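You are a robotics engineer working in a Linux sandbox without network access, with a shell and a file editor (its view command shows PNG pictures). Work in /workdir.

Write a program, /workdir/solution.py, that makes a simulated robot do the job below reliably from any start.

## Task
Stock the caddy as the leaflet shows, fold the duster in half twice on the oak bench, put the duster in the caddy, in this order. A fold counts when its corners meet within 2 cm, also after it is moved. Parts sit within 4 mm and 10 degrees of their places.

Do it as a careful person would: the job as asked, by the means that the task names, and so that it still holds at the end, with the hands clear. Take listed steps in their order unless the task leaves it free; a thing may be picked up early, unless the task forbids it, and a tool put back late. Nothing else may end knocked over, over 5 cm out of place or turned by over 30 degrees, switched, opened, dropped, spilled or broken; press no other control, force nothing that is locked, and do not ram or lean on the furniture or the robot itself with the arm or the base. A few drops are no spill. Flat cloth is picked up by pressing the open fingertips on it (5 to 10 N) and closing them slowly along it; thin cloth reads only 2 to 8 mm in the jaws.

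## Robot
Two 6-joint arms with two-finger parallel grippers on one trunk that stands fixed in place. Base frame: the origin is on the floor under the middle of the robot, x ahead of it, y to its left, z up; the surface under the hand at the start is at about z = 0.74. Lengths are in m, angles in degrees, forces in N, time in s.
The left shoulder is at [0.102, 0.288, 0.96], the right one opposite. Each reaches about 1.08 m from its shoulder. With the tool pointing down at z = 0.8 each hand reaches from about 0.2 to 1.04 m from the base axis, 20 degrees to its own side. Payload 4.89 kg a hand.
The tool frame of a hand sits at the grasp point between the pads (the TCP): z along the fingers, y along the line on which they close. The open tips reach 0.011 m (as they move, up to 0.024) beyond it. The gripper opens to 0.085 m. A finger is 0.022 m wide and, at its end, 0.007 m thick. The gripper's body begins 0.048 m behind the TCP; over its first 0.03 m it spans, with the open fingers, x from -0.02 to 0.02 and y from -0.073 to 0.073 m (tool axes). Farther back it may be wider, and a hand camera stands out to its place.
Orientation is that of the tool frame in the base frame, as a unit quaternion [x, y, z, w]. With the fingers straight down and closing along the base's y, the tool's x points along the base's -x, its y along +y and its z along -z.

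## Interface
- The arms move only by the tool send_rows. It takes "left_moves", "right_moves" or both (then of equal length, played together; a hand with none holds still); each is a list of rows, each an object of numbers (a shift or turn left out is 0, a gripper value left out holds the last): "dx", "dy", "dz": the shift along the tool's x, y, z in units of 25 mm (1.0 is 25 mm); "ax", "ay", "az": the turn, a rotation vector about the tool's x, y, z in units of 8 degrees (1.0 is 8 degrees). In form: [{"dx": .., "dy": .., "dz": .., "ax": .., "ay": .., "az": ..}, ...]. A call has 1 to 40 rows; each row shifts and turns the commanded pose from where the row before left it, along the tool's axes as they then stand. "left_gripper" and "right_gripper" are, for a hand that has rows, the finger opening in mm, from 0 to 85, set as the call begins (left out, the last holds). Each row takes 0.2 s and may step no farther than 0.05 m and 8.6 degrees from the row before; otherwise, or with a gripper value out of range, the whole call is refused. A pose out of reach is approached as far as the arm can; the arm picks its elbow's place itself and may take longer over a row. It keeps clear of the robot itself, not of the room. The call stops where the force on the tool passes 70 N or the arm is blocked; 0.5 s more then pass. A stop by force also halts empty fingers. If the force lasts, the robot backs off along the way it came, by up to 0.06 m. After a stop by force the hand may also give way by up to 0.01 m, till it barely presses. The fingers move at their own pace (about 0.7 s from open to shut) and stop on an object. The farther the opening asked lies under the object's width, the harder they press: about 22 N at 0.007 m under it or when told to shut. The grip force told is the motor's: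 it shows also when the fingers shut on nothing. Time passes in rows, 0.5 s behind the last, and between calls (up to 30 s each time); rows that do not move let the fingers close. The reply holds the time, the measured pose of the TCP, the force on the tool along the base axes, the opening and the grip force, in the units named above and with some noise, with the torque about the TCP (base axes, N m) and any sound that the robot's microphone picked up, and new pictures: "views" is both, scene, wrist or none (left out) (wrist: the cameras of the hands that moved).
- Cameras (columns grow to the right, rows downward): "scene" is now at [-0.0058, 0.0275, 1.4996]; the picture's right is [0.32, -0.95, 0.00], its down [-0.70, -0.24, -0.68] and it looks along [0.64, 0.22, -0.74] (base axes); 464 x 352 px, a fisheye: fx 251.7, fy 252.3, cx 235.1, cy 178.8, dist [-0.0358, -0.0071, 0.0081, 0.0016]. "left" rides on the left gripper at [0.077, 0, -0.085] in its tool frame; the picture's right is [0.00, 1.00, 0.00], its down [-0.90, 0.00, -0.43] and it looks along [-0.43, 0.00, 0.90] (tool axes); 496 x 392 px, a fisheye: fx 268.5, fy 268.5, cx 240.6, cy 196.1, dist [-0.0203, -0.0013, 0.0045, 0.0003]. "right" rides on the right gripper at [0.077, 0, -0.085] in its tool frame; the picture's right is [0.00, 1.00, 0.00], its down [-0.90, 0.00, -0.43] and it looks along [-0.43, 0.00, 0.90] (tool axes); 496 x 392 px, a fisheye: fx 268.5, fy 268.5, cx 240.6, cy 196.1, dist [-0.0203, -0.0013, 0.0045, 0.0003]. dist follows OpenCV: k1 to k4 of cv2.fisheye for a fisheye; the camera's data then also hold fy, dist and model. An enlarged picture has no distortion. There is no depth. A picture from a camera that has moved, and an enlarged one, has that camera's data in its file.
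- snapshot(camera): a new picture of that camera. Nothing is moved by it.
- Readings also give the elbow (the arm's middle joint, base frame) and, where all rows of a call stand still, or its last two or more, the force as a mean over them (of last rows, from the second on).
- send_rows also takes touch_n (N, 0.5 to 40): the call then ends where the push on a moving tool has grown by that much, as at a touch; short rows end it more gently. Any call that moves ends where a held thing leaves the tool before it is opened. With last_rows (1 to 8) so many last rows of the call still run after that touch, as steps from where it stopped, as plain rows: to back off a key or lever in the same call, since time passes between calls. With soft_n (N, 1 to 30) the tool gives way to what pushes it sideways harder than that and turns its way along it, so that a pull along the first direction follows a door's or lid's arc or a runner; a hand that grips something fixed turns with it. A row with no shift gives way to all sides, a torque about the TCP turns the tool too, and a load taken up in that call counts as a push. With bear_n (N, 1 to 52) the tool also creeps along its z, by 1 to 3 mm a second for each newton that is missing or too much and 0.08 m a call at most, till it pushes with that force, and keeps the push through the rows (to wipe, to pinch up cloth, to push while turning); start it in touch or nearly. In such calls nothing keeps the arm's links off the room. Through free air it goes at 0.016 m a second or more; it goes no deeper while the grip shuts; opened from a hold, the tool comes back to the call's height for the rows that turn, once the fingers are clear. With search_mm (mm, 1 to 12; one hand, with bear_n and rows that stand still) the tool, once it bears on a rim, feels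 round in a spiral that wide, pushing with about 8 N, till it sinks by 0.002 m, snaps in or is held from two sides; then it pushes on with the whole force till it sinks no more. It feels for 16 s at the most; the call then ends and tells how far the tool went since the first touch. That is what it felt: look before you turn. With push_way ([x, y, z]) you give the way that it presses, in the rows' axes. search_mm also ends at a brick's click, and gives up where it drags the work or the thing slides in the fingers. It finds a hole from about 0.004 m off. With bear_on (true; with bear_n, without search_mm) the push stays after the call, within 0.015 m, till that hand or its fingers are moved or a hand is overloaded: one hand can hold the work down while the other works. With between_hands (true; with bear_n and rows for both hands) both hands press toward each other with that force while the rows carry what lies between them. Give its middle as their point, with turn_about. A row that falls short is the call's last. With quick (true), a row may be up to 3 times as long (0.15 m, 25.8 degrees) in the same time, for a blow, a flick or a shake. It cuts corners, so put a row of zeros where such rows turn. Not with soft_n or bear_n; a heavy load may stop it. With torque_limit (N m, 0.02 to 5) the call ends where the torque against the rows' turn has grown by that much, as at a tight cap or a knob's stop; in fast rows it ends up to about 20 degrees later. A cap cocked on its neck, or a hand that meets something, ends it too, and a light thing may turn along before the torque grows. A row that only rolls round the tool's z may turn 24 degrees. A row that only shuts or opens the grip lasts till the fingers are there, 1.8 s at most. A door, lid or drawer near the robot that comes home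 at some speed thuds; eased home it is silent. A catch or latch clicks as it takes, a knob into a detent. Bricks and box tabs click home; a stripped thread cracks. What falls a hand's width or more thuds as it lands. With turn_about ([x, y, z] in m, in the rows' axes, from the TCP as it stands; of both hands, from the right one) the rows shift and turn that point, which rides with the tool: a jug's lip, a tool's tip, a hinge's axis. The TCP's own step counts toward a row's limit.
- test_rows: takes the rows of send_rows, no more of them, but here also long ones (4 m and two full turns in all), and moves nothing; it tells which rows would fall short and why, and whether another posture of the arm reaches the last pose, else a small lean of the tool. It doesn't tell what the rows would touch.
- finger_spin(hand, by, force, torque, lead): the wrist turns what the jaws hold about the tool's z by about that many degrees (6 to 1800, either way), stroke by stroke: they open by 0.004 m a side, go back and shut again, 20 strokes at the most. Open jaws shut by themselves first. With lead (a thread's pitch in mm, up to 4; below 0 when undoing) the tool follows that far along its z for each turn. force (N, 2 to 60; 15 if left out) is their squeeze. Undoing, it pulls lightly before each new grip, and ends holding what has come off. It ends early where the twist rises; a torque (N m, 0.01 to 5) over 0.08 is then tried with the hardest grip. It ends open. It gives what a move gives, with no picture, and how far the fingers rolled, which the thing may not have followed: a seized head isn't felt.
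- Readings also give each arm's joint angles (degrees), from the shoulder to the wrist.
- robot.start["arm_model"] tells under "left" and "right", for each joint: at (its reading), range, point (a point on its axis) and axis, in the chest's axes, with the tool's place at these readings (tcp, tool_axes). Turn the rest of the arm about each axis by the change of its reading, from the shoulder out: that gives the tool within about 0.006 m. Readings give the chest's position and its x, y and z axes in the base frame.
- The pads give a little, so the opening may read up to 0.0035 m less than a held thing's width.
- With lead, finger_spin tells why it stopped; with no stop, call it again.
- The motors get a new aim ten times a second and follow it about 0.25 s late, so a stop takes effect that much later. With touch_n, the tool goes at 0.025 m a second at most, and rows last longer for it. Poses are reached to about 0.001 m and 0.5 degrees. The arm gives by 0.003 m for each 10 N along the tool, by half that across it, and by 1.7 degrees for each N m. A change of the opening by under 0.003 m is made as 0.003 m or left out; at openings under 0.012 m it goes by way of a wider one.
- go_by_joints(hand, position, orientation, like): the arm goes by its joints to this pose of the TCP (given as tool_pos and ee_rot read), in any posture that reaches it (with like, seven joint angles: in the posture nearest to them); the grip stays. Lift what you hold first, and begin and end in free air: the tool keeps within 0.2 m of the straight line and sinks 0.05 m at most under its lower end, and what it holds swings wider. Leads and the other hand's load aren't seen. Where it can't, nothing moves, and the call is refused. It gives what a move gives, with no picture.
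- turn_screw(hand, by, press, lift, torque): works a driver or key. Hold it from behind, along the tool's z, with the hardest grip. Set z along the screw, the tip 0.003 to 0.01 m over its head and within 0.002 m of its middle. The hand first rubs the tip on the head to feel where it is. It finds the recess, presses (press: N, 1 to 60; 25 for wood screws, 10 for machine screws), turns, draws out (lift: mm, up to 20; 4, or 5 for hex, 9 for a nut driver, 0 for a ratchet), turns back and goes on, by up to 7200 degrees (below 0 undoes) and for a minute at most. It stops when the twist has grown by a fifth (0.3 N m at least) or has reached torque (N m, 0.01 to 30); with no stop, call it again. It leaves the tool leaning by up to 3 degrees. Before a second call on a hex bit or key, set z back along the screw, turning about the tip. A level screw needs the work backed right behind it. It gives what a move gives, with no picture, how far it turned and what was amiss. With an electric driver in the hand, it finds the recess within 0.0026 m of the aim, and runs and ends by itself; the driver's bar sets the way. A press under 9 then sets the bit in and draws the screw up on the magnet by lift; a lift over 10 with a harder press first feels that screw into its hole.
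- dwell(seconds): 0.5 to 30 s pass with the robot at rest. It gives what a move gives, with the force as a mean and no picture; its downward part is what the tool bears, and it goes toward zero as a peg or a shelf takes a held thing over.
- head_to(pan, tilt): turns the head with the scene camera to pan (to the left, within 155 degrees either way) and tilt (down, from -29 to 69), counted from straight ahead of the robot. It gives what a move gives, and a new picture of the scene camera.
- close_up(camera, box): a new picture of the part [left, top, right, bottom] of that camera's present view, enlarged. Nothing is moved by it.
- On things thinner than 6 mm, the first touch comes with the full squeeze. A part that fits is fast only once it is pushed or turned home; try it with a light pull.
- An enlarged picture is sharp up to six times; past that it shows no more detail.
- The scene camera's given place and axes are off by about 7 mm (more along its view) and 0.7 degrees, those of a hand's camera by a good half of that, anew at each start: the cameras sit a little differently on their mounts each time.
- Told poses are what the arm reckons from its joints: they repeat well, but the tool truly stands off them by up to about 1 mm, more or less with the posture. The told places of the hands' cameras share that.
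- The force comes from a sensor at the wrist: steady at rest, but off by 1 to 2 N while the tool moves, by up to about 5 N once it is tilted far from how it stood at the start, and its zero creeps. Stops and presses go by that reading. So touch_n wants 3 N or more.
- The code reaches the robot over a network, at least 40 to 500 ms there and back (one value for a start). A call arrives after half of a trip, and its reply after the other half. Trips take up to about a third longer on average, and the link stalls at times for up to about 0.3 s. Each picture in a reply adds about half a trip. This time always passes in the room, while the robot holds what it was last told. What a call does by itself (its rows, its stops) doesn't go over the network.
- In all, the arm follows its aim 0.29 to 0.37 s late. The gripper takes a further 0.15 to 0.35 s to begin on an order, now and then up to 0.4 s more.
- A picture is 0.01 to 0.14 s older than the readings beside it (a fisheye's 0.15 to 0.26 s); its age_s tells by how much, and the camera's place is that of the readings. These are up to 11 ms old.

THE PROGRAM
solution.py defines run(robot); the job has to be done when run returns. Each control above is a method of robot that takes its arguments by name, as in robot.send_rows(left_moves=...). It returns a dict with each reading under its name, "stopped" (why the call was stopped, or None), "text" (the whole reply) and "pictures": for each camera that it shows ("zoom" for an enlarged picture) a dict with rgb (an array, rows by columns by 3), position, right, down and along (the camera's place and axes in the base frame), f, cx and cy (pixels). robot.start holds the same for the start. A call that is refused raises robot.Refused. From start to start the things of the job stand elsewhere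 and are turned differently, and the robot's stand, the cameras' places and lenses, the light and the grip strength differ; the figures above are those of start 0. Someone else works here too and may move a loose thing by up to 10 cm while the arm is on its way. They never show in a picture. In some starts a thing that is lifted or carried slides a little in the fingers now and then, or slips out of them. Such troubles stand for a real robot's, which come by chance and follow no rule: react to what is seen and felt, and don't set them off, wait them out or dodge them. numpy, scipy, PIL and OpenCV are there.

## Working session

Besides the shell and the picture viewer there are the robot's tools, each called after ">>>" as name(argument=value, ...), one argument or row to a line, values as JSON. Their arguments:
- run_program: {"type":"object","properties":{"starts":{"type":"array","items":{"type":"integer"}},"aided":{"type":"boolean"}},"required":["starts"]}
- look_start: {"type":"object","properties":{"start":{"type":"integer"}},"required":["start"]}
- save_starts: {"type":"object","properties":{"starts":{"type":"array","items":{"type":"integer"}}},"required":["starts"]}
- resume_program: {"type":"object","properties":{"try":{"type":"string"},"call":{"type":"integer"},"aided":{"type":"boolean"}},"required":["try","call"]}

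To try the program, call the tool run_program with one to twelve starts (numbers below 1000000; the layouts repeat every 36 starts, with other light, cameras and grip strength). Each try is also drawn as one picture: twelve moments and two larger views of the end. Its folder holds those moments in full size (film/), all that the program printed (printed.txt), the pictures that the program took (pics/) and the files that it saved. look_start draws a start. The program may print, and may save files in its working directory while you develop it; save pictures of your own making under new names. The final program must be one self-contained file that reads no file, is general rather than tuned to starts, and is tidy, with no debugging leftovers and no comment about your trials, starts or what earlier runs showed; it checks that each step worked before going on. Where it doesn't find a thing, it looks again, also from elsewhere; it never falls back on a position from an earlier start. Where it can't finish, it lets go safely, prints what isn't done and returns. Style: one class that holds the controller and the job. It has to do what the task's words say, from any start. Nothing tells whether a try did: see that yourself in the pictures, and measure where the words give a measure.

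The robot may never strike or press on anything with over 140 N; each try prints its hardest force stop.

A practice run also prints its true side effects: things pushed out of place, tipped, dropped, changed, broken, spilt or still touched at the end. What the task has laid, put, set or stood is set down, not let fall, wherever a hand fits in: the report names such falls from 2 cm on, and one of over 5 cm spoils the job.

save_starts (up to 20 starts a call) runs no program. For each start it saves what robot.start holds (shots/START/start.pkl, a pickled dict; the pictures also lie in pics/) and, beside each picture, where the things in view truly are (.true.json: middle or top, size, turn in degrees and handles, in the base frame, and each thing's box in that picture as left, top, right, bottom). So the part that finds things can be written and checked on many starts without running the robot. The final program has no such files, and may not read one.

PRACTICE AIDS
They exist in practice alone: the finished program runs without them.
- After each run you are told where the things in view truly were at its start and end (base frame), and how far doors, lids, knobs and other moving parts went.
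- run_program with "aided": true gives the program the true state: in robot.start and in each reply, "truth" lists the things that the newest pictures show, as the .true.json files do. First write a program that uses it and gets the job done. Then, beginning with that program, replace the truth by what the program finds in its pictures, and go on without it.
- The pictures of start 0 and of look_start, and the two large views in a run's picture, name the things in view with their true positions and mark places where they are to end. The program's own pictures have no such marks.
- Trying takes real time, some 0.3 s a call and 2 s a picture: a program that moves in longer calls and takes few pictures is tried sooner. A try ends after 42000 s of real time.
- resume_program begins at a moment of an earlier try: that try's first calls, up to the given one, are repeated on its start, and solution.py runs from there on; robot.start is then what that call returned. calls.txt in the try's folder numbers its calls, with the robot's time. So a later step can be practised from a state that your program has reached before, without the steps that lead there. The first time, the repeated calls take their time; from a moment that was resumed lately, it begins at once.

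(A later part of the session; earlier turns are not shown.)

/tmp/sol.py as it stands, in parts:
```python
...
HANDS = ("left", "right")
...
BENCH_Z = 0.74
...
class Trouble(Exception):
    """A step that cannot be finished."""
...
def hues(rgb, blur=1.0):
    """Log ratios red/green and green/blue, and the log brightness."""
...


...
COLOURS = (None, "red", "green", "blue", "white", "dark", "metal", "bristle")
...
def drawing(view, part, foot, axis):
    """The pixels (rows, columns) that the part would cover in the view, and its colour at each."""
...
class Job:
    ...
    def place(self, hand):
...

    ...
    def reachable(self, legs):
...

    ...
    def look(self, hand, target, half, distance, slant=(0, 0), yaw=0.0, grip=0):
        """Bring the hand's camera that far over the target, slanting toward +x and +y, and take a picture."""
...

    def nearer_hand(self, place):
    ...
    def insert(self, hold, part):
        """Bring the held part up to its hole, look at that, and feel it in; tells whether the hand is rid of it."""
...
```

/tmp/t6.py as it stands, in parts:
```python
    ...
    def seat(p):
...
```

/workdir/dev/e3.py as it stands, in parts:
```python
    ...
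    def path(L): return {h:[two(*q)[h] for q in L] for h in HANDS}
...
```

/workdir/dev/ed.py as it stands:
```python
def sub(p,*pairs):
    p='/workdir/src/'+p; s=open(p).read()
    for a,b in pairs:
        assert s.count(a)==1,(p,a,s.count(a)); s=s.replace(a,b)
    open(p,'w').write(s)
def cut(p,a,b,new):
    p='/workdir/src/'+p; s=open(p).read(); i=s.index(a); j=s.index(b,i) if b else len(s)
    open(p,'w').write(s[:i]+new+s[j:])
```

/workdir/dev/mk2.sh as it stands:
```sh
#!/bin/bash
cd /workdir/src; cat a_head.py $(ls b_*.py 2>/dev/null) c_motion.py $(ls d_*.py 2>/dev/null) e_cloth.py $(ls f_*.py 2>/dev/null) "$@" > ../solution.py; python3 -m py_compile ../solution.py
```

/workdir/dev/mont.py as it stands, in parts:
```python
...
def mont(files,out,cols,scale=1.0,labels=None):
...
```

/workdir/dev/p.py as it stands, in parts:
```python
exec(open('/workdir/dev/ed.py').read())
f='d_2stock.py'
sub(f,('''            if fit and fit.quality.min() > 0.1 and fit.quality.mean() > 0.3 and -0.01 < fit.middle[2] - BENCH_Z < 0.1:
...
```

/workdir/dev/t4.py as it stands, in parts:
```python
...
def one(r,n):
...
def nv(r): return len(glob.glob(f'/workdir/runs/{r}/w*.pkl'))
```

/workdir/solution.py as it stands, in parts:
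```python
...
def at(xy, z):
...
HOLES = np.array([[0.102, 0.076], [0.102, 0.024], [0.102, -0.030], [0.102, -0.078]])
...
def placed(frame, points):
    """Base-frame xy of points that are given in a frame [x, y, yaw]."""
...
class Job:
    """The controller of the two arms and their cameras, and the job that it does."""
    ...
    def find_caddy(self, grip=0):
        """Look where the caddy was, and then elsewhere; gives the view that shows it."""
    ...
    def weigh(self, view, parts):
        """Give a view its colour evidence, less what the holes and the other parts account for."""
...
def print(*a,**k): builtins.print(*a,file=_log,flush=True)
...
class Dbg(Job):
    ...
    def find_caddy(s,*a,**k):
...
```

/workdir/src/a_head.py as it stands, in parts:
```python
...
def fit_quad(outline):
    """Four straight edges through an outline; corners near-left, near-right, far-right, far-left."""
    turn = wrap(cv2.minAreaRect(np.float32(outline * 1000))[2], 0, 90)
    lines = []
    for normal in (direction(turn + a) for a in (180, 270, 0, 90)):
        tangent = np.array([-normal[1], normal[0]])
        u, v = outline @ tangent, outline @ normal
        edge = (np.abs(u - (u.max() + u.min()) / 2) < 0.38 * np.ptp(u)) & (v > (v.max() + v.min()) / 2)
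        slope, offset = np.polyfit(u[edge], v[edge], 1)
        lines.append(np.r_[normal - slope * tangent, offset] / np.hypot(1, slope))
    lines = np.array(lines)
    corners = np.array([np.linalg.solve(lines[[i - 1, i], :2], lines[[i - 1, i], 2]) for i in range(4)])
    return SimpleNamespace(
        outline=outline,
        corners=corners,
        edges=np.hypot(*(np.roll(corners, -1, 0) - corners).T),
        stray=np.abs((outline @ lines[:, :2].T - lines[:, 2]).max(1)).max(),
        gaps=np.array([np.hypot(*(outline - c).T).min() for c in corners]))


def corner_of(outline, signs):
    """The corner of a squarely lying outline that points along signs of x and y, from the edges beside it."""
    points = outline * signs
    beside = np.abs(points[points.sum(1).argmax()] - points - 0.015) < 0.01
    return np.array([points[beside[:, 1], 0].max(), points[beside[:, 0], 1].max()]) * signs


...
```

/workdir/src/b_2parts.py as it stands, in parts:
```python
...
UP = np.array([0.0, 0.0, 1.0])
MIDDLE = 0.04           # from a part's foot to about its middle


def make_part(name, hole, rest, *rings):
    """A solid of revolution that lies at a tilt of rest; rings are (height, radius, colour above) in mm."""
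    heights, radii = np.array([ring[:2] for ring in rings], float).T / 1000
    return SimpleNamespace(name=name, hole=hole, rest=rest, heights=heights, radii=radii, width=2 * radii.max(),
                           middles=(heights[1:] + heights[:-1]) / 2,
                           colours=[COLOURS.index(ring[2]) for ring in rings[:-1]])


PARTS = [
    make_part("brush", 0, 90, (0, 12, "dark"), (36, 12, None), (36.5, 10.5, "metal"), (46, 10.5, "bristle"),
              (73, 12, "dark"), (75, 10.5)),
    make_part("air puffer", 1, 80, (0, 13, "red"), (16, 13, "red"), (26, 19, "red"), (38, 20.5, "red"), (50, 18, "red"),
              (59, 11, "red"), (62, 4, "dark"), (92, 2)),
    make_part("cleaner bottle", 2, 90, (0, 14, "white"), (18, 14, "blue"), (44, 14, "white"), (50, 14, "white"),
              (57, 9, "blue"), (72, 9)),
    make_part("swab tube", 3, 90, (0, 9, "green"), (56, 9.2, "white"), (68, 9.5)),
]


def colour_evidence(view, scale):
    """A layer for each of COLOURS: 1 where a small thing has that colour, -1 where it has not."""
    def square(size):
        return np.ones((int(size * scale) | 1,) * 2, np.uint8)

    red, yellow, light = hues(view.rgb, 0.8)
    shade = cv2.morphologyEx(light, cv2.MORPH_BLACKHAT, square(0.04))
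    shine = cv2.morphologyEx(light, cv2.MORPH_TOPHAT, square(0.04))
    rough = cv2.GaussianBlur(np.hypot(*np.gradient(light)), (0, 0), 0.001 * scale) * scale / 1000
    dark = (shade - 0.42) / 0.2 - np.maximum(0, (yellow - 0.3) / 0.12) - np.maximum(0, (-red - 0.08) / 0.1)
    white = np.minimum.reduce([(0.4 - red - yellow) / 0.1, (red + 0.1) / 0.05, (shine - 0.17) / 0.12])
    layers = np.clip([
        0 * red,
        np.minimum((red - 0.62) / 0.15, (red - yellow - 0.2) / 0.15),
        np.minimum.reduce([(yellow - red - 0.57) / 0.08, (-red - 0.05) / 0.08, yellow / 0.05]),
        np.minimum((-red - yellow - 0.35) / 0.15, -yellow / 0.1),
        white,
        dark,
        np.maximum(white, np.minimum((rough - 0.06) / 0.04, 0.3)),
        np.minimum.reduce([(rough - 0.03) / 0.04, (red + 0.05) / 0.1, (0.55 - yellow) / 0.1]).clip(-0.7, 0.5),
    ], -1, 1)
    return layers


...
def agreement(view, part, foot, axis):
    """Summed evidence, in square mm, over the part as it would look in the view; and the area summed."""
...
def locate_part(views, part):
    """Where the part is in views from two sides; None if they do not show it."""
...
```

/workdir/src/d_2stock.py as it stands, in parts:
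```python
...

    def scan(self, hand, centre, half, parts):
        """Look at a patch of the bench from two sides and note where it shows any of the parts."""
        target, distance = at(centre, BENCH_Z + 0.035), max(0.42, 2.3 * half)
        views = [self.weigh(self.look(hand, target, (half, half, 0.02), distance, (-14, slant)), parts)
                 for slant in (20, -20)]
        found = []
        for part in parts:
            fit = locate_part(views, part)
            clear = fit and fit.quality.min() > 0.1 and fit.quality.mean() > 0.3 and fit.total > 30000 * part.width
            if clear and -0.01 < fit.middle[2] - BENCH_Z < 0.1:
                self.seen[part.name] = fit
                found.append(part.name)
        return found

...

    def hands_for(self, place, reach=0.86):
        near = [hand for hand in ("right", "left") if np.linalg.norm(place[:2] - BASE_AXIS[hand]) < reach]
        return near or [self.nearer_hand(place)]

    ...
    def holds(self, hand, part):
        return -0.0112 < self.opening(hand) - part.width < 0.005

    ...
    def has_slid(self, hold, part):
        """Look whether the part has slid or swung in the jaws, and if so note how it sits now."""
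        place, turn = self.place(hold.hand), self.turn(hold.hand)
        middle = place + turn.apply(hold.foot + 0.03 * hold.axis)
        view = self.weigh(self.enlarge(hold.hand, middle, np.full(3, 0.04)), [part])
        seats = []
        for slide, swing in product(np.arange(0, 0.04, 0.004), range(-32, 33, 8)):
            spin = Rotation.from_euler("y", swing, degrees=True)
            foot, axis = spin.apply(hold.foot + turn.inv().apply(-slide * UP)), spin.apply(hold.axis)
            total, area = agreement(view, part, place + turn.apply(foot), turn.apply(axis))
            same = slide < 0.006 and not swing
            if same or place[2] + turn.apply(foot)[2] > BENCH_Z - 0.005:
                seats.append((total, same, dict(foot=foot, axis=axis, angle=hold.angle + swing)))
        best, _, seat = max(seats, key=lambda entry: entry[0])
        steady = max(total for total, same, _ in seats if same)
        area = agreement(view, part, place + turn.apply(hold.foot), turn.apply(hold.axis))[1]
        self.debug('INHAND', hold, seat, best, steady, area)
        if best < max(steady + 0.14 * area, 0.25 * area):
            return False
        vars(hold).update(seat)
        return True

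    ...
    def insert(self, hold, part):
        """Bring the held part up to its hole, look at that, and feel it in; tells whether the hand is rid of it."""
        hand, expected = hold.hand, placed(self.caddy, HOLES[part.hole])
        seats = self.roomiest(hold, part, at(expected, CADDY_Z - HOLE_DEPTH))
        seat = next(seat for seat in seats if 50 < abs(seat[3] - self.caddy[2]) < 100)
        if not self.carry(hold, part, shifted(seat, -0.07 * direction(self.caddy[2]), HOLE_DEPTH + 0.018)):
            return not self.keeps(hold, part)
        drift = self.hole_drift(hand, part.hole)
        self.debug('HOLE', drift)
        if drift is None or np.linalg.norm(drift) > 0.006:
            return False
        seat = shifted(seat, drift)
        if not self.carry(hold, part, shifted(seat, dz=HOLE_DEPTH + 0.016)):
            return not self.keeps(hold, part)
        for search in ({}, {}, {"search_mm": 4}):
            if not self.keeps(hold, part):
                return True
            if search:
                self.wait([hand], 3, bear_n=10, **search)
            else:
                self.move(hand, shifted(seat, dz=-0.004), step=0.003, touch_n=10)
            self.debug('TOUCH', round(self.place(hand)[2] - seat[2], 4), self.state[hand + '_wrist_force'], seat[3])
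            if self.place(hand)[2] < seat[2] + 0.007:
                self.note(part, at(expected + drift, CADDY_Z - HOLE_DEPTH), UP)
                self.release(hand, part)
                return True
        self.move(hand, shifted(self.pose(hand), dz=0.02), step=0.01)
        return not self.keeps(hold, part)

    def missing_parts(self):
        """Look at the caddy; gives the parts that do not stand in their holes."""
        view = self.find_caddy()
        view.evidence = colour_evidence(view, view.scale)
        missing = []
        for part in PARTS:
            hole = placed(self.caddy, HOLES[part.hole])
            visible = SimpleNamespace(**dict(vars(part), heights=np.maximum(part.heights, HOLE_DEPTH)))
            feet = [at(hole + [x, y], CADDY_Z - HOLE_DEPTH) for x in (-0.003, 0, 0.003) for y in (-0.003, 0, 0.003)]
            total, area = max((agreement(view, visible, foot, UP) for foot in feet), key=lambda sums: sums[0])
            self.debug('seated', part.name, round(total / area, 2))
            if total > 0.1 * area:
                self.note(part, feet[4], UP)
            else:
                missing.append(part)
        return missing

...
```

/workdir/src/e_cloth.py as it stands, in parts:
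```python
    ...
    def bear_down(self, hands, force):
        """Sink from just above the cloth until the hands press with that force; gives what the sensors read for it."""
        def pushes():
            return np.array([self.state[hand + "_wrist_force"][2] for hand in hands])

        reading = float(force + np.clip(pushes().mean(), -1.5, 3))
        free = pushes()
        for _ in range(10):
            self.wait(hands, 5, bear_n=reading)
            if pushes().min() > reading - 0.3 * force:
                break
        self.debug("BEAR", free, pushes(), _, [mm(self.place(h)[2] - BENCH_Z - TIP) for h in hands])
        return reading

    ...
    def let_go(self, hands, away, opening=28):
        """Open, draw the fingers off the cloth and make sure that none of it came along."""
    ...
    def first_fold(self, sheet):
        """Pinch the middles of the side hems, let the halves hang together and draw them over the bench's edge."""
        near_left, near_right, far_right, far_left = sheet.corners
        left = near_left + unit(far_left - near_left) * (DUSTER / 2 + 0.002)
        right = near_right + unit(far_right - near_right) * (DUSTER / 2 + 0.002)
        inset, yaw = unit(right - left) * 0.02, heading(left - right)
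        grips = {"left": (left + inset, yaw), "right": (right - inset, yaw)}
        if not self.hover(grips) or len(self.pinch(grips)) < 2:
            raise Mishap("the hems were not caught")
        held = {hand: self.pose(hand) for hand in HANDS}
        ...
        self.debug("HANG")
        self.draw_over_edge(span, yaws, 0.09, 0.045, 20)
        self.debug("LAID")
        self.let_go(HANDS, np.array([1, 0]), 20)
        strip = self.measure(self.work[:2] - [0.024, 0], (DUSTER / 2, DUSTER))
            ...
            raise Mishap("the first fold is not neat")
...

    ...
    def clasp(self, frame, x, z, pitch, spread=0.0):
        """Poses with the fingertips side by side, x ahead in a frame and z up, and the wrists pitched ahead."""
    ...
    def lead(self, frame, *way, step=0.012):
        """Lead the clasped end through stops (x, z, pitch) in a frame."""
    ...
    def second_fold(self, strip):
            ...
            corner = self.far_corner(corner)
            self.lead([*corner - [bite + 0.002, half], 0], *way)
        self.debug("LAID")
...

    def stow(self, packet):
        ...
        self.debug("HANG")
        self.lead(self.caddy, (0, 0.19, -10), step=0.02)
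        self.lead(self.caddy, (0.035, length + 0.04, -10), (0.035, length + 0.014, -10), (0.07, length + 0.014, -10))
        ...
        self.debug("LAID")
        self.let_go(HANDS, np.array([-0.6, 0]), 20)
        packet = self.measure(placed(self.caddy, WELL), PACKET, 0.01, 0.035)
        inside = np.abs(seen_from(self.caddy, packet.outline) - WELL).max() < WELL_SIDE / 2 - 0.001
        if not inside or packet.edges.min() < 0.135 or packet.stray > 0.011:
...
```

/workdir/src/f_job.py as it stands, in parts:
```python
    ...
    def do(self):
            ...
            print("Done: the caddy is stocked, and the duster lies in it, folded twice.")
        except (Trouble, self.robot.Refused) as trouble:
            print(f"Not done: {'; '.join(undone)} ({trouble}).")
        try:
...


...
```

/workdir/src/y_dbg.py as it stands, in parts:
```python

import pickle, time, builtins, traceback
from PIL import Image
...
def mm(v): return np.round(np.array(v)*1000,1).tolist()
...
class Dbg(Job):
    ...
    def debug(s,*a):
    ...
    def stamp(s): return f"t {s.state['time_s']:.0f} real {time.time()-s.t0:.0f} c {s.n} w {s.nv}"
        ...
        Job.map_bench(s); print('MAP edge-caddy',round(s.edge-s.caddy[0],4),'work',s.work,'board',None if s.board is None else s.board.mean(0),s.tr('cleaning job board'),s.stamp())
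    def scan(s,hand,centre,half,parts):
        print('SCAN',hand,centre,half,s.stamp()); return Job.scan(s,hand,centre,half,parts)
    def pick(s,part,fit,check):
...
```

```bash
cd /workdir; for s in 276 277 281; do grep -A3 "^STOP c 5[567]" runs/073_start$s/log.txt | cut -c1-140; done; sed -n 549,556p runs/073_start276/calls.txt; grep -n "^SURVEY\|^PINCH" runs/073_start280/log.txt | cut -c1-150 | head -40; grep -v "^INHAND\|^seated\|truth:" runs/073_start280/log.txt | awk '/c 173 w/,/c 208 w/' | cut -c1-150
```

```text
STOP c 551 stopped in row 3 (right hand): the held thing left the tool; the commanded pose is now the measured one
SHORT c 551 {'right': [-1.0, -0.4, -7.1]} []
SURVEY area 0.0249 None t 949 real 2729 c 553 w 167
MEASURE jut_out edges [160.2, 156.9, 159.2, 154.7] stray 2.1 gaps [2.0, 3.4, 2.3, 1.7] rel [[-188.9, -25.0], [-186.1, -185.2], [-29.1, -184.
STOP c 566 stopped in row 3 (right hand): the held thing left the tool; the commanded pose is now the measured one
SHORT c 566 {'right': [-0.4, -0.2, -7.0]} []
SURVEY area 0.0253 None t 1007 real 2507 c 568 w 183
MEASURE jut_out edges [159.8, 159.1, 160.3, 157.4] stray 3.2 gaps [1.9, 3.8, 2.0, 1.8] rel [[-188.6, 18.1], [-186.9, -141.7], [-27.8, -141.9
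STOP c 571 stopped in row 3 (right hand): the held thing left the tool; the commanded pose is now the measured one
SHORT c 571 {'right': [-1.4, 0.1, -7.0]} []
SURVEY area 0.0256 None t 1029 real 2633 c 573 w 181
MEASURE jut_out edges [159.0, 159.3, 159.8, 161.0] stray 1.9 gaps [0.3, 2.0, 1.1, 1.3] rel [[-185.0, 65.5], [-185.9, -93.4], [-26.6, -94.5],
549 939.8 s send_rows
550 943.8 s send_rows
551 945.0 s send_rows
552 949.4 s send_rows
553 949.5 s close_up
554 953.3 s send_rows
555 958.1 s send_rows
556 959.7 s send_rows
339:SURVEY area 0.0177 None t 604 real 862 c 424 w 174
340:PINCH {'left': ([79.6, 37.8], -24, 3.3, 29)} ['left'] t 616 real 934 c 431 w 174
342:SURVEY area 0.0294 None t 630 real 998 c 437 w 175
346:PINCH {'left': ([-42.4, 27.3], -73, 2.3, 23), 'right': ([19.9, -175.8], 107, 6.3, 17)} ['left', 'right'] t 652 real 1142 c 446 w 175
355:SURVEY area 0.0455 None t 680 real 1317 c 457 w 176
358:PINCH {'left': ([129.7, 137.8], 43, 2.6, 4)} ['left'] t 699 real 1415 c 464 w 176
359:PINCH {'right': ([-29.8, -25.2], 43, 2.0, 40)} ['right'] t 711 real 1525 c 471 w 176
366:SURVEY area 0.0773 None t 737 real 1668 c 482 w 177
371:PINCH {'left': ([-53.9, 159.5], 76, 2.6, 17), 'right': ([-119.6, -104.8], 76, 2.6, 16)} ['left', 'right'] t 757 real 1756 c 490 w 177
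380:SURVEY area 0.0893 None t 783 real 1859 c 501 w 178
385:PINCH {'left': ([-130.2, 117.6], -88, 2.6, 12), 'right': ([-120.2, -149.4], 92, 2.3, 20)} ['left', 'right'] t 803 real 1952 c 509 w 178
390:SURVEY area 0.0881 None t 829 real 2057 c 520 w 179
395:PINCH {'left': ([-135.9, -113.9], -4, 3.3, 16), 'right': ([120.4, -132.6], -4, 4.3, 10)} ['left', 'right'] t 848 real 2158 c 528 w 179
401:SURVEY area 0.0811 None t 875 real 2283 c 539 w 180
406:PINCH {'left': ([-121.5, 140.3], -92, 2.6, 16), 'right': ([-129.2, -114.7], 88, 8.3, 11)} ['left', 'right'] t 895 real 2367 c 547 w 180
411:SURVEY area 0.0876 None t 920 real 2459 c 558 w 181
417:PINCH {'left': ([110.0, 122.7], 0, 3.6, 8), 'right': ([-137.8, 124.1], 0, 2.3, 17)} ['left', 'right'] t 938 real 2541 c 567 w 181
424:SURVEY area 0.0873 None t 966 real 2679 c 578 w 182
429:PINCH {'left': ([-126.8, 123.5], -46, 2.3, 14)} ['left'] t 981 real 2735 c 586 w 182
433:SURVEY area 0.0297 None t 994 real 2795 c 592 w 183
435:PINCH {'left': ([-56.4, 34.4], -73, 5.6, 9), 'right': ([6.4, -171.7], 107, 5.0, 16)} ['left', 'right'] t 1017 real 2924 c 601 w 183
441:SURVEY area 0.0548 None t 1043 real 3041 c 612 w 184
444:PINCH {'left': ([138.6, 104.8], 14, 4.0, 2)} ['left'] t 1062 real 3122 c 620 w 184
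445:PINCH {'right': ([-74.3, 39.5], 14, 1.7, 33)} ['right'] t 1074 real 3200 c 627 w 184
452:SURVEY area 0.0735 None t 1101 real 3330 c 638 w 185
457:PINCH {'left': ([-92.1, 123.8], -93, 3.6, 4), 'right': ([-105.1, -115.1], 87, 2.3, 20)} ['left', 'right'] t 1120 real 3406 c 646 w 185
462:SURVEY area 0.0888 None t 1146 real 3515 c 657 w 186
467:PINCH {'left': ([-140.1, -99.9], -6, 3.3, 18), 'right': ([123.0, -125.4], -6, 2.3, 34)} ['left', 'right'] t 1166 real 3587 c 665 w 186
472:SURVEY area 0.0892 None t 1193 real 3682 c 676 w 187
475:PINCH {'left': ([17.0, 135.3], 85, 2.3, 84), 'right': ([-4.7, -135.9], 85, 2.3, 92)} ['left', 'right'] t 1210 real 3735 c 683 w 187
481:SURVEY area 0.0497 None t 1233 real 3817 c 694 w 188
486:SURVEY area 0.0493 None t 1262 real 3903 c 707 w 189
491:SURVEY area 0.0488 None t 1282 real 3954 c 715 w 190
503:SURVEY area 0.0256 None t 1325 real 4107 c 738 w 193
508:SURVEY area 0.0255 None t 1368 real 4232 c 753 w 195
513:SURVEY area 0.0254 None t 1388 real 4295 c 761 w 196
527:SURVEY area 0.0247 None t 1439 real 4492 c 784 w 197
530:SURVEY area 0.0248 None t 1449 real 4520 c 790 w 198
INSERT air puffer True t 244 real 348 c 173 w 71
CADDY [ 0.6482 -0.2263  0.    ] [0.648, -0.225, 0.755] t 247 real 353 c 175 w 72
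SCAN right [ 0.7502 -0.1483] 0.08 t 247 real 353 c 175 w 72
  LOC brush c [851.3, -125.0, 768.7] tilt 120 hd -168 q [0.17 0.19] tot 257 ERR [308.3, -159.0, 16.7] truetilt 90 0.5s
SCAN right [ 0.8267 -0.2172] 0.22 t 253 real 361 c 179 w 74
SHORT c 180 {'right': [-24.8, -1.3, -0.5]} ['right hand out of reach, approached as far as the arm can: row 7 (row 7: joint 3 at its end (1 is at the 
  LOC brush c [1127.9, -261.2, 794.1] tilt 90 hd -7 q [0.79 0.98] tot 881 ERR [584.9, -295.2, 42.1] truetilt 90 0.3s
SCAN right [ 1.1304 -0.2615] 0.08 t 260 real 370 c 183 w 76
SHORT c 184 {'right': [-259.6, -0.8, -0.4]} ['right hand out of reach, approached as far as the arm can: row 11 (row 11: joint 3 at its end (1 is at t
SHORT c 186 {'right': [-181.5, 0.2, -0.6]} ['right hand out of reach, approached as far as the arm can: row 15 (row 15: joint 3 at its end (1 is at th
  LOC brush c [1182.4, -282.6, 793.1] tilt 90 hd 108 q [0.49 0.43] tot 1568 ERR [639.4, -316.6, 41.1] truetilt 90 0.6s
SCAN right [ 1.1816 -0.2802] 0.08 t 268 real 382 c 187 w 78
SHORT c 188 {'right': [-301.5, 0.4, -1.4]} ['right hand out of reach, approached as far as the arm can: row 14 (row 14: joint 3 at its end (1 is at th
SHORT c 190 {'right': [-235.2, -0.1, 0.5]} ['right hand out of reach, approached as far as the arm can: row 15 (row 15: joint 3 at its end (1 is at th
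  LOC brush c [1196.3, -321.1, 802.9] tilt 90 hd -1 q [0.57 0.59] tot 1981 ERR [653.3, -355.1, 50.9] truetilt 90 0.5s
SCAN right [ 1.1988 -0.3211] 0.08 t 276 real 393 c 191 w 80
SHORT c 192 {'right': [-301.5, -0.2, -0.4]} ['right hand out of reach, approached as far as the arm can: row 15 (row 15: joint 3 at its end (1 is at t
SHORT c 194 {'right': [-256.9, -0.4, -0.6]} ['right hand out of reach, approached as far as the arm can: row 15 (row 15: joint 3 at its end (1 is at t
  LOC brush c [1198.2, -360.6, 799.0] tilt 90 hd 1 q [0.6  0.63] tot 2125 ERR [655.2, -394.6, 47.0] truetilt 90 0.6s
SCAN right [ 0.6467 -0.2172] 0.22 t 286 real 406 c 195 w 82
  LOC brush c [544.5, 33.7, 750.4] tilt 90 hd -108 q [0.51 0.66] tot 2276 ERR [1.5, -0.3, -1.6] truetilt 90 0.3s
SCAN right [0.5437 0.0314] 0.08 t 294 real 417 c 199 w 84
  LOC brush c [544.3, 34.4, 750.3] tilt 90 hd -109 q [0.67 0.69] tot 2291 ERR [1.3, 0.4, -1.7] truetilt 90 0.4s
PICK brush ('right', 40, 0.0208, array([   0.537,    0.015,    0.767, -109.425,  -16.515,  -47.365])) t 315 real 441 c 208 w 87
```

```bash
cd /workdir; head -c 900 dev/t3.py; cp solution.py /tmp/old_solution.py; python - <<'E'
exec(open('/workdir/dev/ed.py').read())
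sub('b_2parts.py',
("(red + 0.1) / 0.05, (shine - 0.17) / 0.12])","(red + 0.1) / 0.05, np.maximum((shine - 0.17) / 0.12, -0.2)])"),
)
E
bash dev/mk2.sh; cat > dev/ev.py <<'E'
exec(open('/workdir/dev/t4.py').read())
import importlib.util,sys,re
from collections import defaultdict
def load(p,n):
    sp=importlib.util.spec_from_file_location(n,p); M=importlib.util.module_from_spec(sp); sp.loader.exec_module(M); return M
Ms=[load('/tmp/old_solution.py','o'),load('/workdir/solution.py','n')]
NAMES=('stubby brush','air puffer','cleaner bottle','swab tube')
def stub(M,w):
    j=M.Job.__new__(M.Job); j.caddy=w['caddy']; j.seen={}; j.debug=lambda *a:None; return j
S=defaultdict(list); E=defaultdict(list)
for d in sorted(glob.glob('runs/'+sys.argv[1]+'*')):
    r=d.split('/')[-1]; n=1; N=nv(r); L=open(d+'/log.txt').read().split('\n')
    for i,l in enumerate(L):
        if l.startswith('seated brush'):
            n=int([x for x in L[:i] if x.startswith('CADDY')][-1].split()[-1]); w=one(r,n); M=Ms[1]; v=w['view']; v.evidence=M.colour_evidence(v,v.scale); cad=np.array(w['truth']['caddy']['centre'])
            frame=np.array([float(x) for x in re.search(r'\[(.*?)\]',[x for x in L[:i] if x.startswith('CADDY')][-1])[1].split()])
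            for k,part in enumerate(M.PARTS):
                t=w['truth'].get(NAMES[k]); ok=t is not None and np.linalg.norm(np.array(t['centre'][:2])-cad[:2]-m.HOLES[k])<0.012 and t['centre'][2]<0.803
                hole=M.placed(frame,M.HOLES[k]); vis=SimpleNamespace(**dict(vars(part),heights=np.maximum(part.heights,0.016)))
                tot,area=max((M.agreement(v,vis,M.at(hole+[x,y],0.754),M.UP) for x in(-.003,0,.003) for y in(-.003,0,.003)),key=lambda s:s[0]); S[k,bool(ok)].append(round(tot/area,2))
        if l.startswith('SCAN') and ' 0.08 ' in l and L[i+1].startswith('  LOC'):
            n=int(l.split()[-1]); k=[j for j,p in enumerate(Ms[0].PARTS) if L[i+1].startswith('  LOC '+p.name)][0]
            if k<2: continue
            W=[one(r,n+1),one(r,n+2)]; t=W[1]['truth'].get(NAMES[k])
            if t is None or np.linalg.norm(np.array(t['centre'][:2])-W[0]['target'][:2])>0.07: continue
            row=[]
            for M in Ms:
                part=M.PARTS[k]; V=[stub(M,w).weigh(SimpleNamespace(**vars(w['view'])),[part]) for w in W]; f=M.locate_part(V,part)
                row+=[np.nan,np.nan] if f is None else [1000*np.linalg.norm((f.foot+f.axis*part.heights[-1]/2-t['centre'])[:2]),f.quality.min()]
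            E[k].append(row)
for k in sorted(S): print(k,len(S[k]),min(S[k]),np.median(S[k]),max(S[k]))
for k in E: A=np.array(E[k]); print(k,len(A),'err old/new pct',np.nanpercentile(A[:,[0,2]],[50,90,100],axis=0).T.round(1).tolist(),'qmin',np.nanpercentile(A[:,[1,3]],[0,10,50],axis=0).T.round(2).tolist())
E
(python dev/ev.py 069 > /tmp/e1.txt 2>&1 &) ; python dev/ev.py 073; sleep 5; cat /tmp/e1.txt
```

```text
exec(open('/workdir/dev/sheet.py').read())
import importlib.util,time,os
os.system('cd /workdir/src; cat a_head.py b_*.py c_motion.py d_*.py e_cloth.py > /tmp/sol.py')
sp=importlib.util.spec_from_file_location('sol','/tmp/sol.py'); m=importlib.util.module_from_spec(sp); sp.loader.exec_module(m)
def job(w):
    s=m.Job.__new__(m.Job); T=w['truth']; c=T['caddy']; s.caddy=np.array([*c['centre'][:2],c['yaw']+90]); s.seen={}
    s.edge=s.caddy[0]-0.189; s.work=np.array([s.edge+0.168,s.caddy[1]+0.335,0.74]); s.board=None
    d=np.array(T['duster']['centre'][:2]); s.heap=d+0.1*m.direction(np.arange(0,360,1.2)).T
    for p in m.PARTS:
        t=T.get(TN.get(p.name,p.name))
        if t and t['tilt']<5: s.note(p,np.array(t['centre'])-m.UP*p.heights[-1]/2,m.UP)
    return s
if __name__=='__main__':
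    w=views('025_start122')[11]; s=job(w)
    for part,ang,st in ((m.PARTS[0],0,None),(m.PARTS[2],90Traceback (most recent call last):
  File "/workdir/dev/ev.py", line 28, in <module>
    part=M.PARTS[k]; V=[stub(M,w).weigh(SimpleNamespace(**vars(w['view'])),[part]) for w in W]; f=M.locate_part(V,part)
                                                                                                  ~~~~~~~~~~~~~^^^^^^^^
  File "/tmp/old_solution.py", line 1479, in locate_part
    s=Dbg.me; t0=time.time(); f=_locate(views,part); t=s.P.get(TN.get(part.name,part.name)); o=f'  LOC {part.name} '
      ^^^^^^
AttributeError: type object 'Dbg' has no attribute 'me'Traceback (most recent call last):
  File "/workdir/dev/ev.py", line 28, in <module>
    part=M.PARTS[k]; V=[stub(M,w).weigh(SimpleNamespace(**vars(w['view'])),[part]) for w in W]; f=M.locate_part(V,part)
                                                                                                  ~~~~~~~~~~~~~^^^^^^^^
  File "/tmp/old_solution.py", line 1479, in locate_part
    s=Dbg.me; t0=time.time(); f=_locate(views,part); t=s.P.get(TN.get(part.name,part.name)); o=f'  LOC {part.name} '
      ^^^^^^
AttributeError: type object 'Dbg' has no attribute 'me'
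```

```bash
cd /workdir; python - <<'E'
s=open('/tmp/old_solution.py').read(); open('/tmp/old_solution.py','w').write(s[:s.index('import pickle, time')])
E
(python dev/ev.py 069 > /tmp/e1.txt 2>&1 &) ; python dev/ev.py 073; sleep 8; cat /tmp/e1.txt
```

```text
(0, False) 6 0.09 0.11499999999999999 0.14
(0, True) 58 0.55 0.69 0.76
(1, False) 13 -1.0 -0.99 -0.99
(1, True) 51 0.58 0.73 0.84
(2, False) 27 -0.5 -0.44 -0.42
(2, True) 37 0.23 0.45 0.56
(3, False) 43 -0.57 -0.44 -0.33
(3, True) 21 0.51 0.56 0.63
2 24 err old/new pct [[0.7, 1.3, 1.4], [0.7, 1.2, 1.5]] qmin [[0.39, 0.52, 0.69], [0.39, 0.54, 0.7]]
3 27 err old/new pct [[0.6, 1.1, 1.4], [0.6, 1.1, 1.5]] qmin [[-0.25, 0.48, 0.78], [-0.13, 0.55, 0.79]]
(0, False) 2 -0.19 -0.19 -0.19
(0, True) 57 0.62 0.69 0.81
(1, False) 13 -1.0 -1.0 -0.98
(1, True) 46 0.64 0.72 0.8
(2, False) 25 -0.46 -0.44 -0.42
(2, True) 34 0.26 0.42 0.52
(3, False) 37 -0.48 -0.4 -0.33
(3, True) 22 0.44 0.56 0.64
2 26 err old/new pct [[1.0, 1.8, 2.5], [1.0, 1.8, 2.6]] qmin [[0.41, 0.53, 0.66], [0.43, 0.54, 0.67]]
3 23 err old/new pct [[0.8, 1.3, 2.6], [0.7, 1.3, 2.4]] qmin [[0.45, 0.48, 0.76], [0.48, 0.53, 0.78]]
```

```bash
cd /workdir; python - <<'E'
exec(open('/workdir/dev/t4.py').read())
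import sys; sys.path.insert(0,'/workdir/dev')
from mont import mont
F=[]
for n in (195,196):
    w=one('073_start278',n); v=w['view']; ev=m.colour_evidence(v,v.scale); t=w['truth']['swab tube']; foot=np.array(t['centre'])-[0,0,0.034]
    r,c,col=m.drawing(v,m.PARTS[3],foot,m.UP); red,yel,l=m.hues(v.rgb,0.8)
    for k in set(col): s=col==k; print(n,m.COLOURS[k],s.sum(),ev[k,r[s],c[s]].mean().round(2),'red',np.percentile(red[r[s],c[s]],[10,50,90]).round(2),'yel',np.percentile(yel[r[s],c[s]],[10,50,90]).round(2))
    y,x=int(r.mean()),int(c.mean()); sl=np.s_[y-70:y+70,x-70:x+70]; D=np.zeros_like(v.rgb); D[r,c]=col[:,None]*50
    F+=[v.rgb[sl],np.uint8(np.dstack([ev[4],ev[2],ev[4]])*127+128)[sl],D[sl]]
mont(F,'/tmp/a.png',6,1)
E
```

```text
195 green 2872 -0.31 red [-0.36 -0.24 -0.07] yel [0.15 0.26 0.32]
195 white 2927 0.03 red [-0.02 -0.02  0.  ] yel [0.01 0.01 0.05]
196 green 2900 0.35 red [-0.48 -0.38 -0.11] yel [0.18 0.32 0.36]
196 white 2932 0.99 red [-0.02 -0.02 -0.  ] yel [0.01 0.01 0.04]
```

View /tmp/a.png

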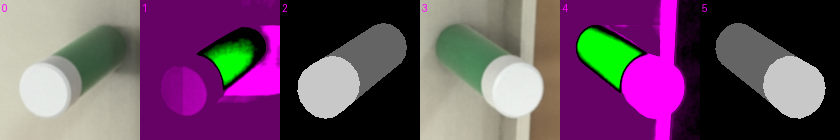

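```bash
cd /workdir; python - <<'E'
exec(open('/workdir/dev/ed.py').read())
sub('b_2parts.py',
("    layers = np.clip([\n","    greener = np.clip(cv2.blur(yellow - red, square(0.06).shape) + 0.25, 0.42, 0.57)\n    layers = np.clip([\n"),
("(yellow - red - 0.57) / 0.08","(yellow - red - greener) / 0.08"),
('''def make_part(name, hole, rest, *rings):
    """A solid of revolution that lies at a tilt of rest; rings are (height, radius, colour above) in mm."""''',
'''def make_part(name, hole, rest, seated, *rings):
    """A solid of revolution; rings are (height, radius, colour above) in mm.

    It lies at a tilt of rest, and its mean colour evidence is over seated when it stands in its hole.
    """'''),
("""    return SimpleNamespace(name=name, hole=hole, rest=rest, heights=heights, radii=radii, width=2 * radii.max(),
                           middles=(heights[1:] + heights[:-1]) / 2,""",
"""    return SimpleNamespace(name=name, hole=hole, rest=rest, seated=seated, heights=heights, radii=radii,
                           width=2 * radii.max(), middles=(heights[1:] + heights[:-1]) / 2,"""),
)
cut('b_2parts.py','PARTS = [','def colour_evidence','''PARTS = [
    make_part("brush", 0, 90, 0.36,
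              (0, 12, "dark"), (36, 12, None), (36.5, 10.5, "metal"), (46, 10.5, "bristle"), (73, 12, "dark"), (75, 10.5)),
    make_part("air puffer", 1, 80, 0.1,
              (0, 13, "red"), (16, 13, "red"), (26, 19, "red"), (38, 20.5, "red"), (50, 18, "red"), (59, 11, "red"),
              (62, 4, "dark"), (92, 2)),
    make_part("cleaner bottle", 2, 90, 0.0,
              (0, 14, "white"), (18, 14, "blue"), (44, 14, "white"), (50, 14, "white"), (57, 9, "blue"), (72, 9)),
    make_part("swab tube", 3, 90, 0.1,
              (0, 9, "green"), (56, 9.2, "white"), (68, 9.5)),
]


''')
sub('d_2stock.py',
("if total > 0.1 * area:","if total > part.seated * area:"),
("-0.0112 < self.opening","-0.009 < self.opening"),
("steady + 0.14 * area","steady + 0.075 * area"),
("""            if self.place(hand)[2] < seat[2] + 0.007:
""","""            sunk = self.place(hand)[2] < seat[2] + 0.007 or "it sank" in (self.state["stopped"] or "")
            if sunk:
"""),
)
cut('d_2stock.py','    def scan(self','    def hands_for','''    def scan(self, hand, centre, half, parts, slants=SLANTS[0], least=0.1):
        """Look at a patch of the bench from two sides and note where it shows any of the parts."""
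        target, distance = at(centre, BENCH_Z + 0.035), max(0.42, 2.3 * half)
        views = [self.weigh(self.look(hand, target, (half, half, 0.02), distance, slant), parts) for slant in slants]
        found = []
        for part in parts:
            fit = locate_part(views, part)
            if fit is None or fit.quality.min() < least or fit.quality.mean() < least + 0.2:
                continue
            on_bench = -0.02 < fit.middle[0] - self.edge < 0.5 and -0.01 < fit.middle[2] - BENCH_Z < 0.1
            if on_bench and fit.total > (least + 0.4) * 60000 * part.width:
                self.seen[part.name] = fit
                found.append(part.name)
        return found

    def close_in(self, part, looks):
        """Look closely where the part is thought to be, from that many pairs of sides; gives how it lies."""
        centre = self.seen.pop(part.name).middle[:2]
        for slants in SLANTS[:looks]:
            for _ in range(3):
                if not self.scan(self.hands_for(centre, 0.72)[0], centre, 0.08, [part], slants):
                    break
                if np.linalg.norm(self.seen[part.name].middle[:2] - centre) < 0.025:
                    return self.seen[part.name]
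                centre = self.seen.pop(part.name).middle[:2]
        return None

    def find_part(self, part):
        """Look where the part was last, then over one stretch of the bench after another, and then more keenly."""
        stretches = self.work[:2] + np.array([(0.02, 0.28), (0.02, 0), (0.02, -0.3), (0.2, 0.3), (0.2, -0.3)])
        if part.name in self.seen:
            stretches = sorted(stretches, key=lambda centre: np.linalg.norm(centre - self.seen[part.name].middle[:2]))
            if self.close_in(part, 1):
                return self.seen[part.name]
        for keen, stretch in product(range(3), stretches):
            centre = stretch - [(0, 0), (0.08, 0.06), (0, -0.1)][keen]
            parts = [part] if keen else [other for other in PARTS if other.name not in self.seen]
            found = self.scan(self.nearer_hand(centre), centre, 0.22, parts, SLANTS[keen // 2], 0.1 - 0.15 * keen)
            if part.name in found and self.close_in(part, 2 + keen):
                return self.seen[part.name]
        raise Trouble(f"the {part.name} is not to be seen")

''')
sub('b_2parts.py',("""about its middle
""","""about its middle
SLANTS = (((-14, 20), (-14, -20)), ((-26, 0), (6, 0)), ((-8, 30), (-8, -2)), ((-8, -30), (-8, 2)))
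"""))
sub('y_dbg.py',("""    def scan(s,hand,centre,half,parts):
        print('SCAN',hand,centre,half,s.stamp()); return Job.scan(s,hand,centre,half,parts)""","""    def scan(s,hand,centre,half,*a):
        print('SCAN',hand,centre,half,s.stamp()); return Job.scan(s,hand,centre,half,*a)"""))
sub('e_cloth.py',
("[bite + 0.002, half]","[bite + 0.002, half - 0.002]"),
)
cut('e_cloth.py','        self.lead(self.caddy, (0, 0.19, -10)','        self.debug("LAID")\n        self.let_go(HANDS, np.array([-0.6','''        pitch = next((pitch for pitch in (-10, -16, -22, -28)
                      if self.reachable([self.clasp(self.caddy, x, length + 0.04, pitch) for x in (0, 0.075)])), -34)
        self.lead(self.caddy, (0, 0.19, pitch), step=0.02)
        self.lead(self.caddy, (0.035, length + 0.04, pitch), (0.035, length + 0.014, pitch), (0.07, length + 0.014, pitch))
        self.debug("HANG")
        way = ((0.07, length + 0.005, -10), (0.04, length - 0.005, -14), (0.008, length - 0.028, -18),
               (-0.022, length - 0.062, -22), (-0.05, 0.052, -25), (-0.067, 0.042, -25))
        self.lead(self.caddy, *[(x, z, min(lean, pitch)) for x, z, lean in way])
''')
E
bash dev/mk2.sh; (python dev/ev.py 069 > /tmp/e1.txt 2>&1 &) ; python dev/ev.py 073; sleep 8; cat /tmp/e1.txt; grep -n "^JAWS\|^HANG" runs/073_start286/log.txt | cut -c1-140 | head -6
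```

```text
(0, False) 6 0.09 0.11499999999999999 0.14
(0, True) 58 0.55 0.69 0.76
(1, False) 13 -1.0 -0.99 -0.99
(1, True) 51 0.58 0.73 0.84
(2, False) 27 -0.5 -0.44 -0.42
(2, True) 37 0.23 0.45 0.56
(3, False) 43 -0.57 -0.44 -0.33
(3, True) 21 0.67 0.7 0.76
2 24 err old/new pct [[0.7, 1.3, 1.4], [0.7, 1.2, 1.5]] qmin [[0.39, 0.52, 0.69], [0.39, 0.54, 0.7]]
3 27 err old/new pct [[0.6, 1.1, 1.4], [0.6, 1.1, 1.5]] qmin [[-0.25, 0.48, 0.78], [0.2, 0.64, 0.83]]
(0, False) 2 -0.19 -0.19 -0.19
(0, True) 57 0.62 0.69 0.81
(1, False) 13 -1.0 -1.0 -0.98
(1, True) 46 0.64 0.72 0.8
(2, False) 25 -0.46 -0.44 -0.42
(2, True) 34 0.26 0.42 0.52
(3, False) 37 -0.48 -0.4 -0.33
(3, True) 22 0.6 0.7 0.77
2 26 err old/new pct [[1.0, 1.8, 2.5], [1.0, 1.8, 2.6]] qmin [[0.41, 0.53, 0.66], [0.43, 0.54, 0.67]]
3 23 err old/new pct [[0.8, 1.3, 2.6], [0.9, 1.3, 2.4]] qmin [[0.45, 0.48, 0.76], [0.57, 0.65, 0.82]]
347:HANG [[24, 292, -165], [34, 288, -161], [19, -20, -158], [10, -20, -164]] D [11, 309, 11, 312, 312, 310] c 450
365:JAWS [[304, 144, -23], [306, 146, -27], [3, 141, -3], [4, 147, -3]] open [2.4, 2.4]
367:HANG [[210, 147, -165], [211, 149, -169], [-1, 144, -4], [0, 150, -5]] D [5, 269, 6, 264, 265, 267] c 490
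388:JAWS [[8, -9, -12], [8, -10, -14], [3, -6, -1], [3, -8, -2]] open [4.1, 4.8]
390:HANG [[2, -9, -15], [1, -10, -16], [1, -6, -3], [1, -7, -5]] D [2, 14, 2, 10, 12, 11] c 535
429:HANG [[6, -22, -166], [-28, 287, -166], [10, 298, -160], [22, -14, -159]] D [311, 40, 312, 19, 320, 305] c 616
```

```bash
cd /workdir; cp -r src dev/src_073; python - <<'E'
exec(open('/workdir/dev/ed.py').read())
import re
for f in ('d_2stock.py','e_cloth.py'):
    p='/workdir/src/'+f; s=open(p).read(); s=re.sub(r'^ *self\.debug\(.*\n','',s,flags=re.M); open(p,'w').write(s)
sub('e_cloth.py',("        free = pushes()\n",""),
("""        self.let_go(HANDS, np.array([-0.6, 0]), 20)
""","""        self.let_go(HANDS, np.array([-0.6, 0]), 20)
        self.find_caddy()
"""))
sub('a_head.py',
("""        edge = (np.abs(u - (u.max() + u.min()) / 2) < 0.38 * np.ptp(u)) & (v > (v.max() + v.min()) / 2)
""","""        band = np.abs(u - (u.max() + u.min()) / 2) < 0.38 * np.ptp(u)
        edge = band & (v > v[band].mean())
"""),
("""    beside = np.abs(points[points.sum(1).argmax()] - points - 0.015) < 0.01
    return np.array([points[beside[:, 1], 0].max(), points[beside[:, 0], 1].max()]) * signs
""","""    tip = points[points.sum(1).argmax()]
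    beside = np.abs(tip - points - 0.015) < 0.01
    return np.array([points[beside[:, 1 - i], i].max(initial=tip[i] - 0.02) for i in (0, 1)]) * signs
"""))
sub('f_job.py',
("""        except (Trouble, self.robot.Refused) as trouble:
            print(f"Not done""","""        except Exception as trouble:
            print(f"Not done"""))
E
bash dev/mk2.sh; grep -n "debug\|mm(" solution.py; awk 'length>120{print FILENAME":"FNR": "length}' src/[a-f]_*.py; python -m pyflakes solution.py 2>&1 | head; for n in $(grep -o "^def [a-z_]*\|^    def [a-z_]*\|^[A-Z_]* =" solution.py | sed 's/.*def //;s/ =//'); do c=$(grep -c "\b$n\b" solution.py); [ $c -lt 2 ] && echo unused $n; done; wc -l solution.py
```

```text
src/b_1caddy.py:43: 122
src/b_2parts.py:22: 123
src/b_2parts.py:115: 123
src/b_2parts.py:138: 124
src/b_2parts.py:150: 124
src/c_motion.py:110: 123
src/d_2stock.py:190: 121
src/d_2stock.py:250: 123
src/d_2stock.py:252: 133
src/e_cloth.py:286: 122
src/e_cloth.py:289: 121
src/e_cloth.py:400: 123
python3.13: No module named pyflakes
unused __init__
unused run
1474 solution.py
```

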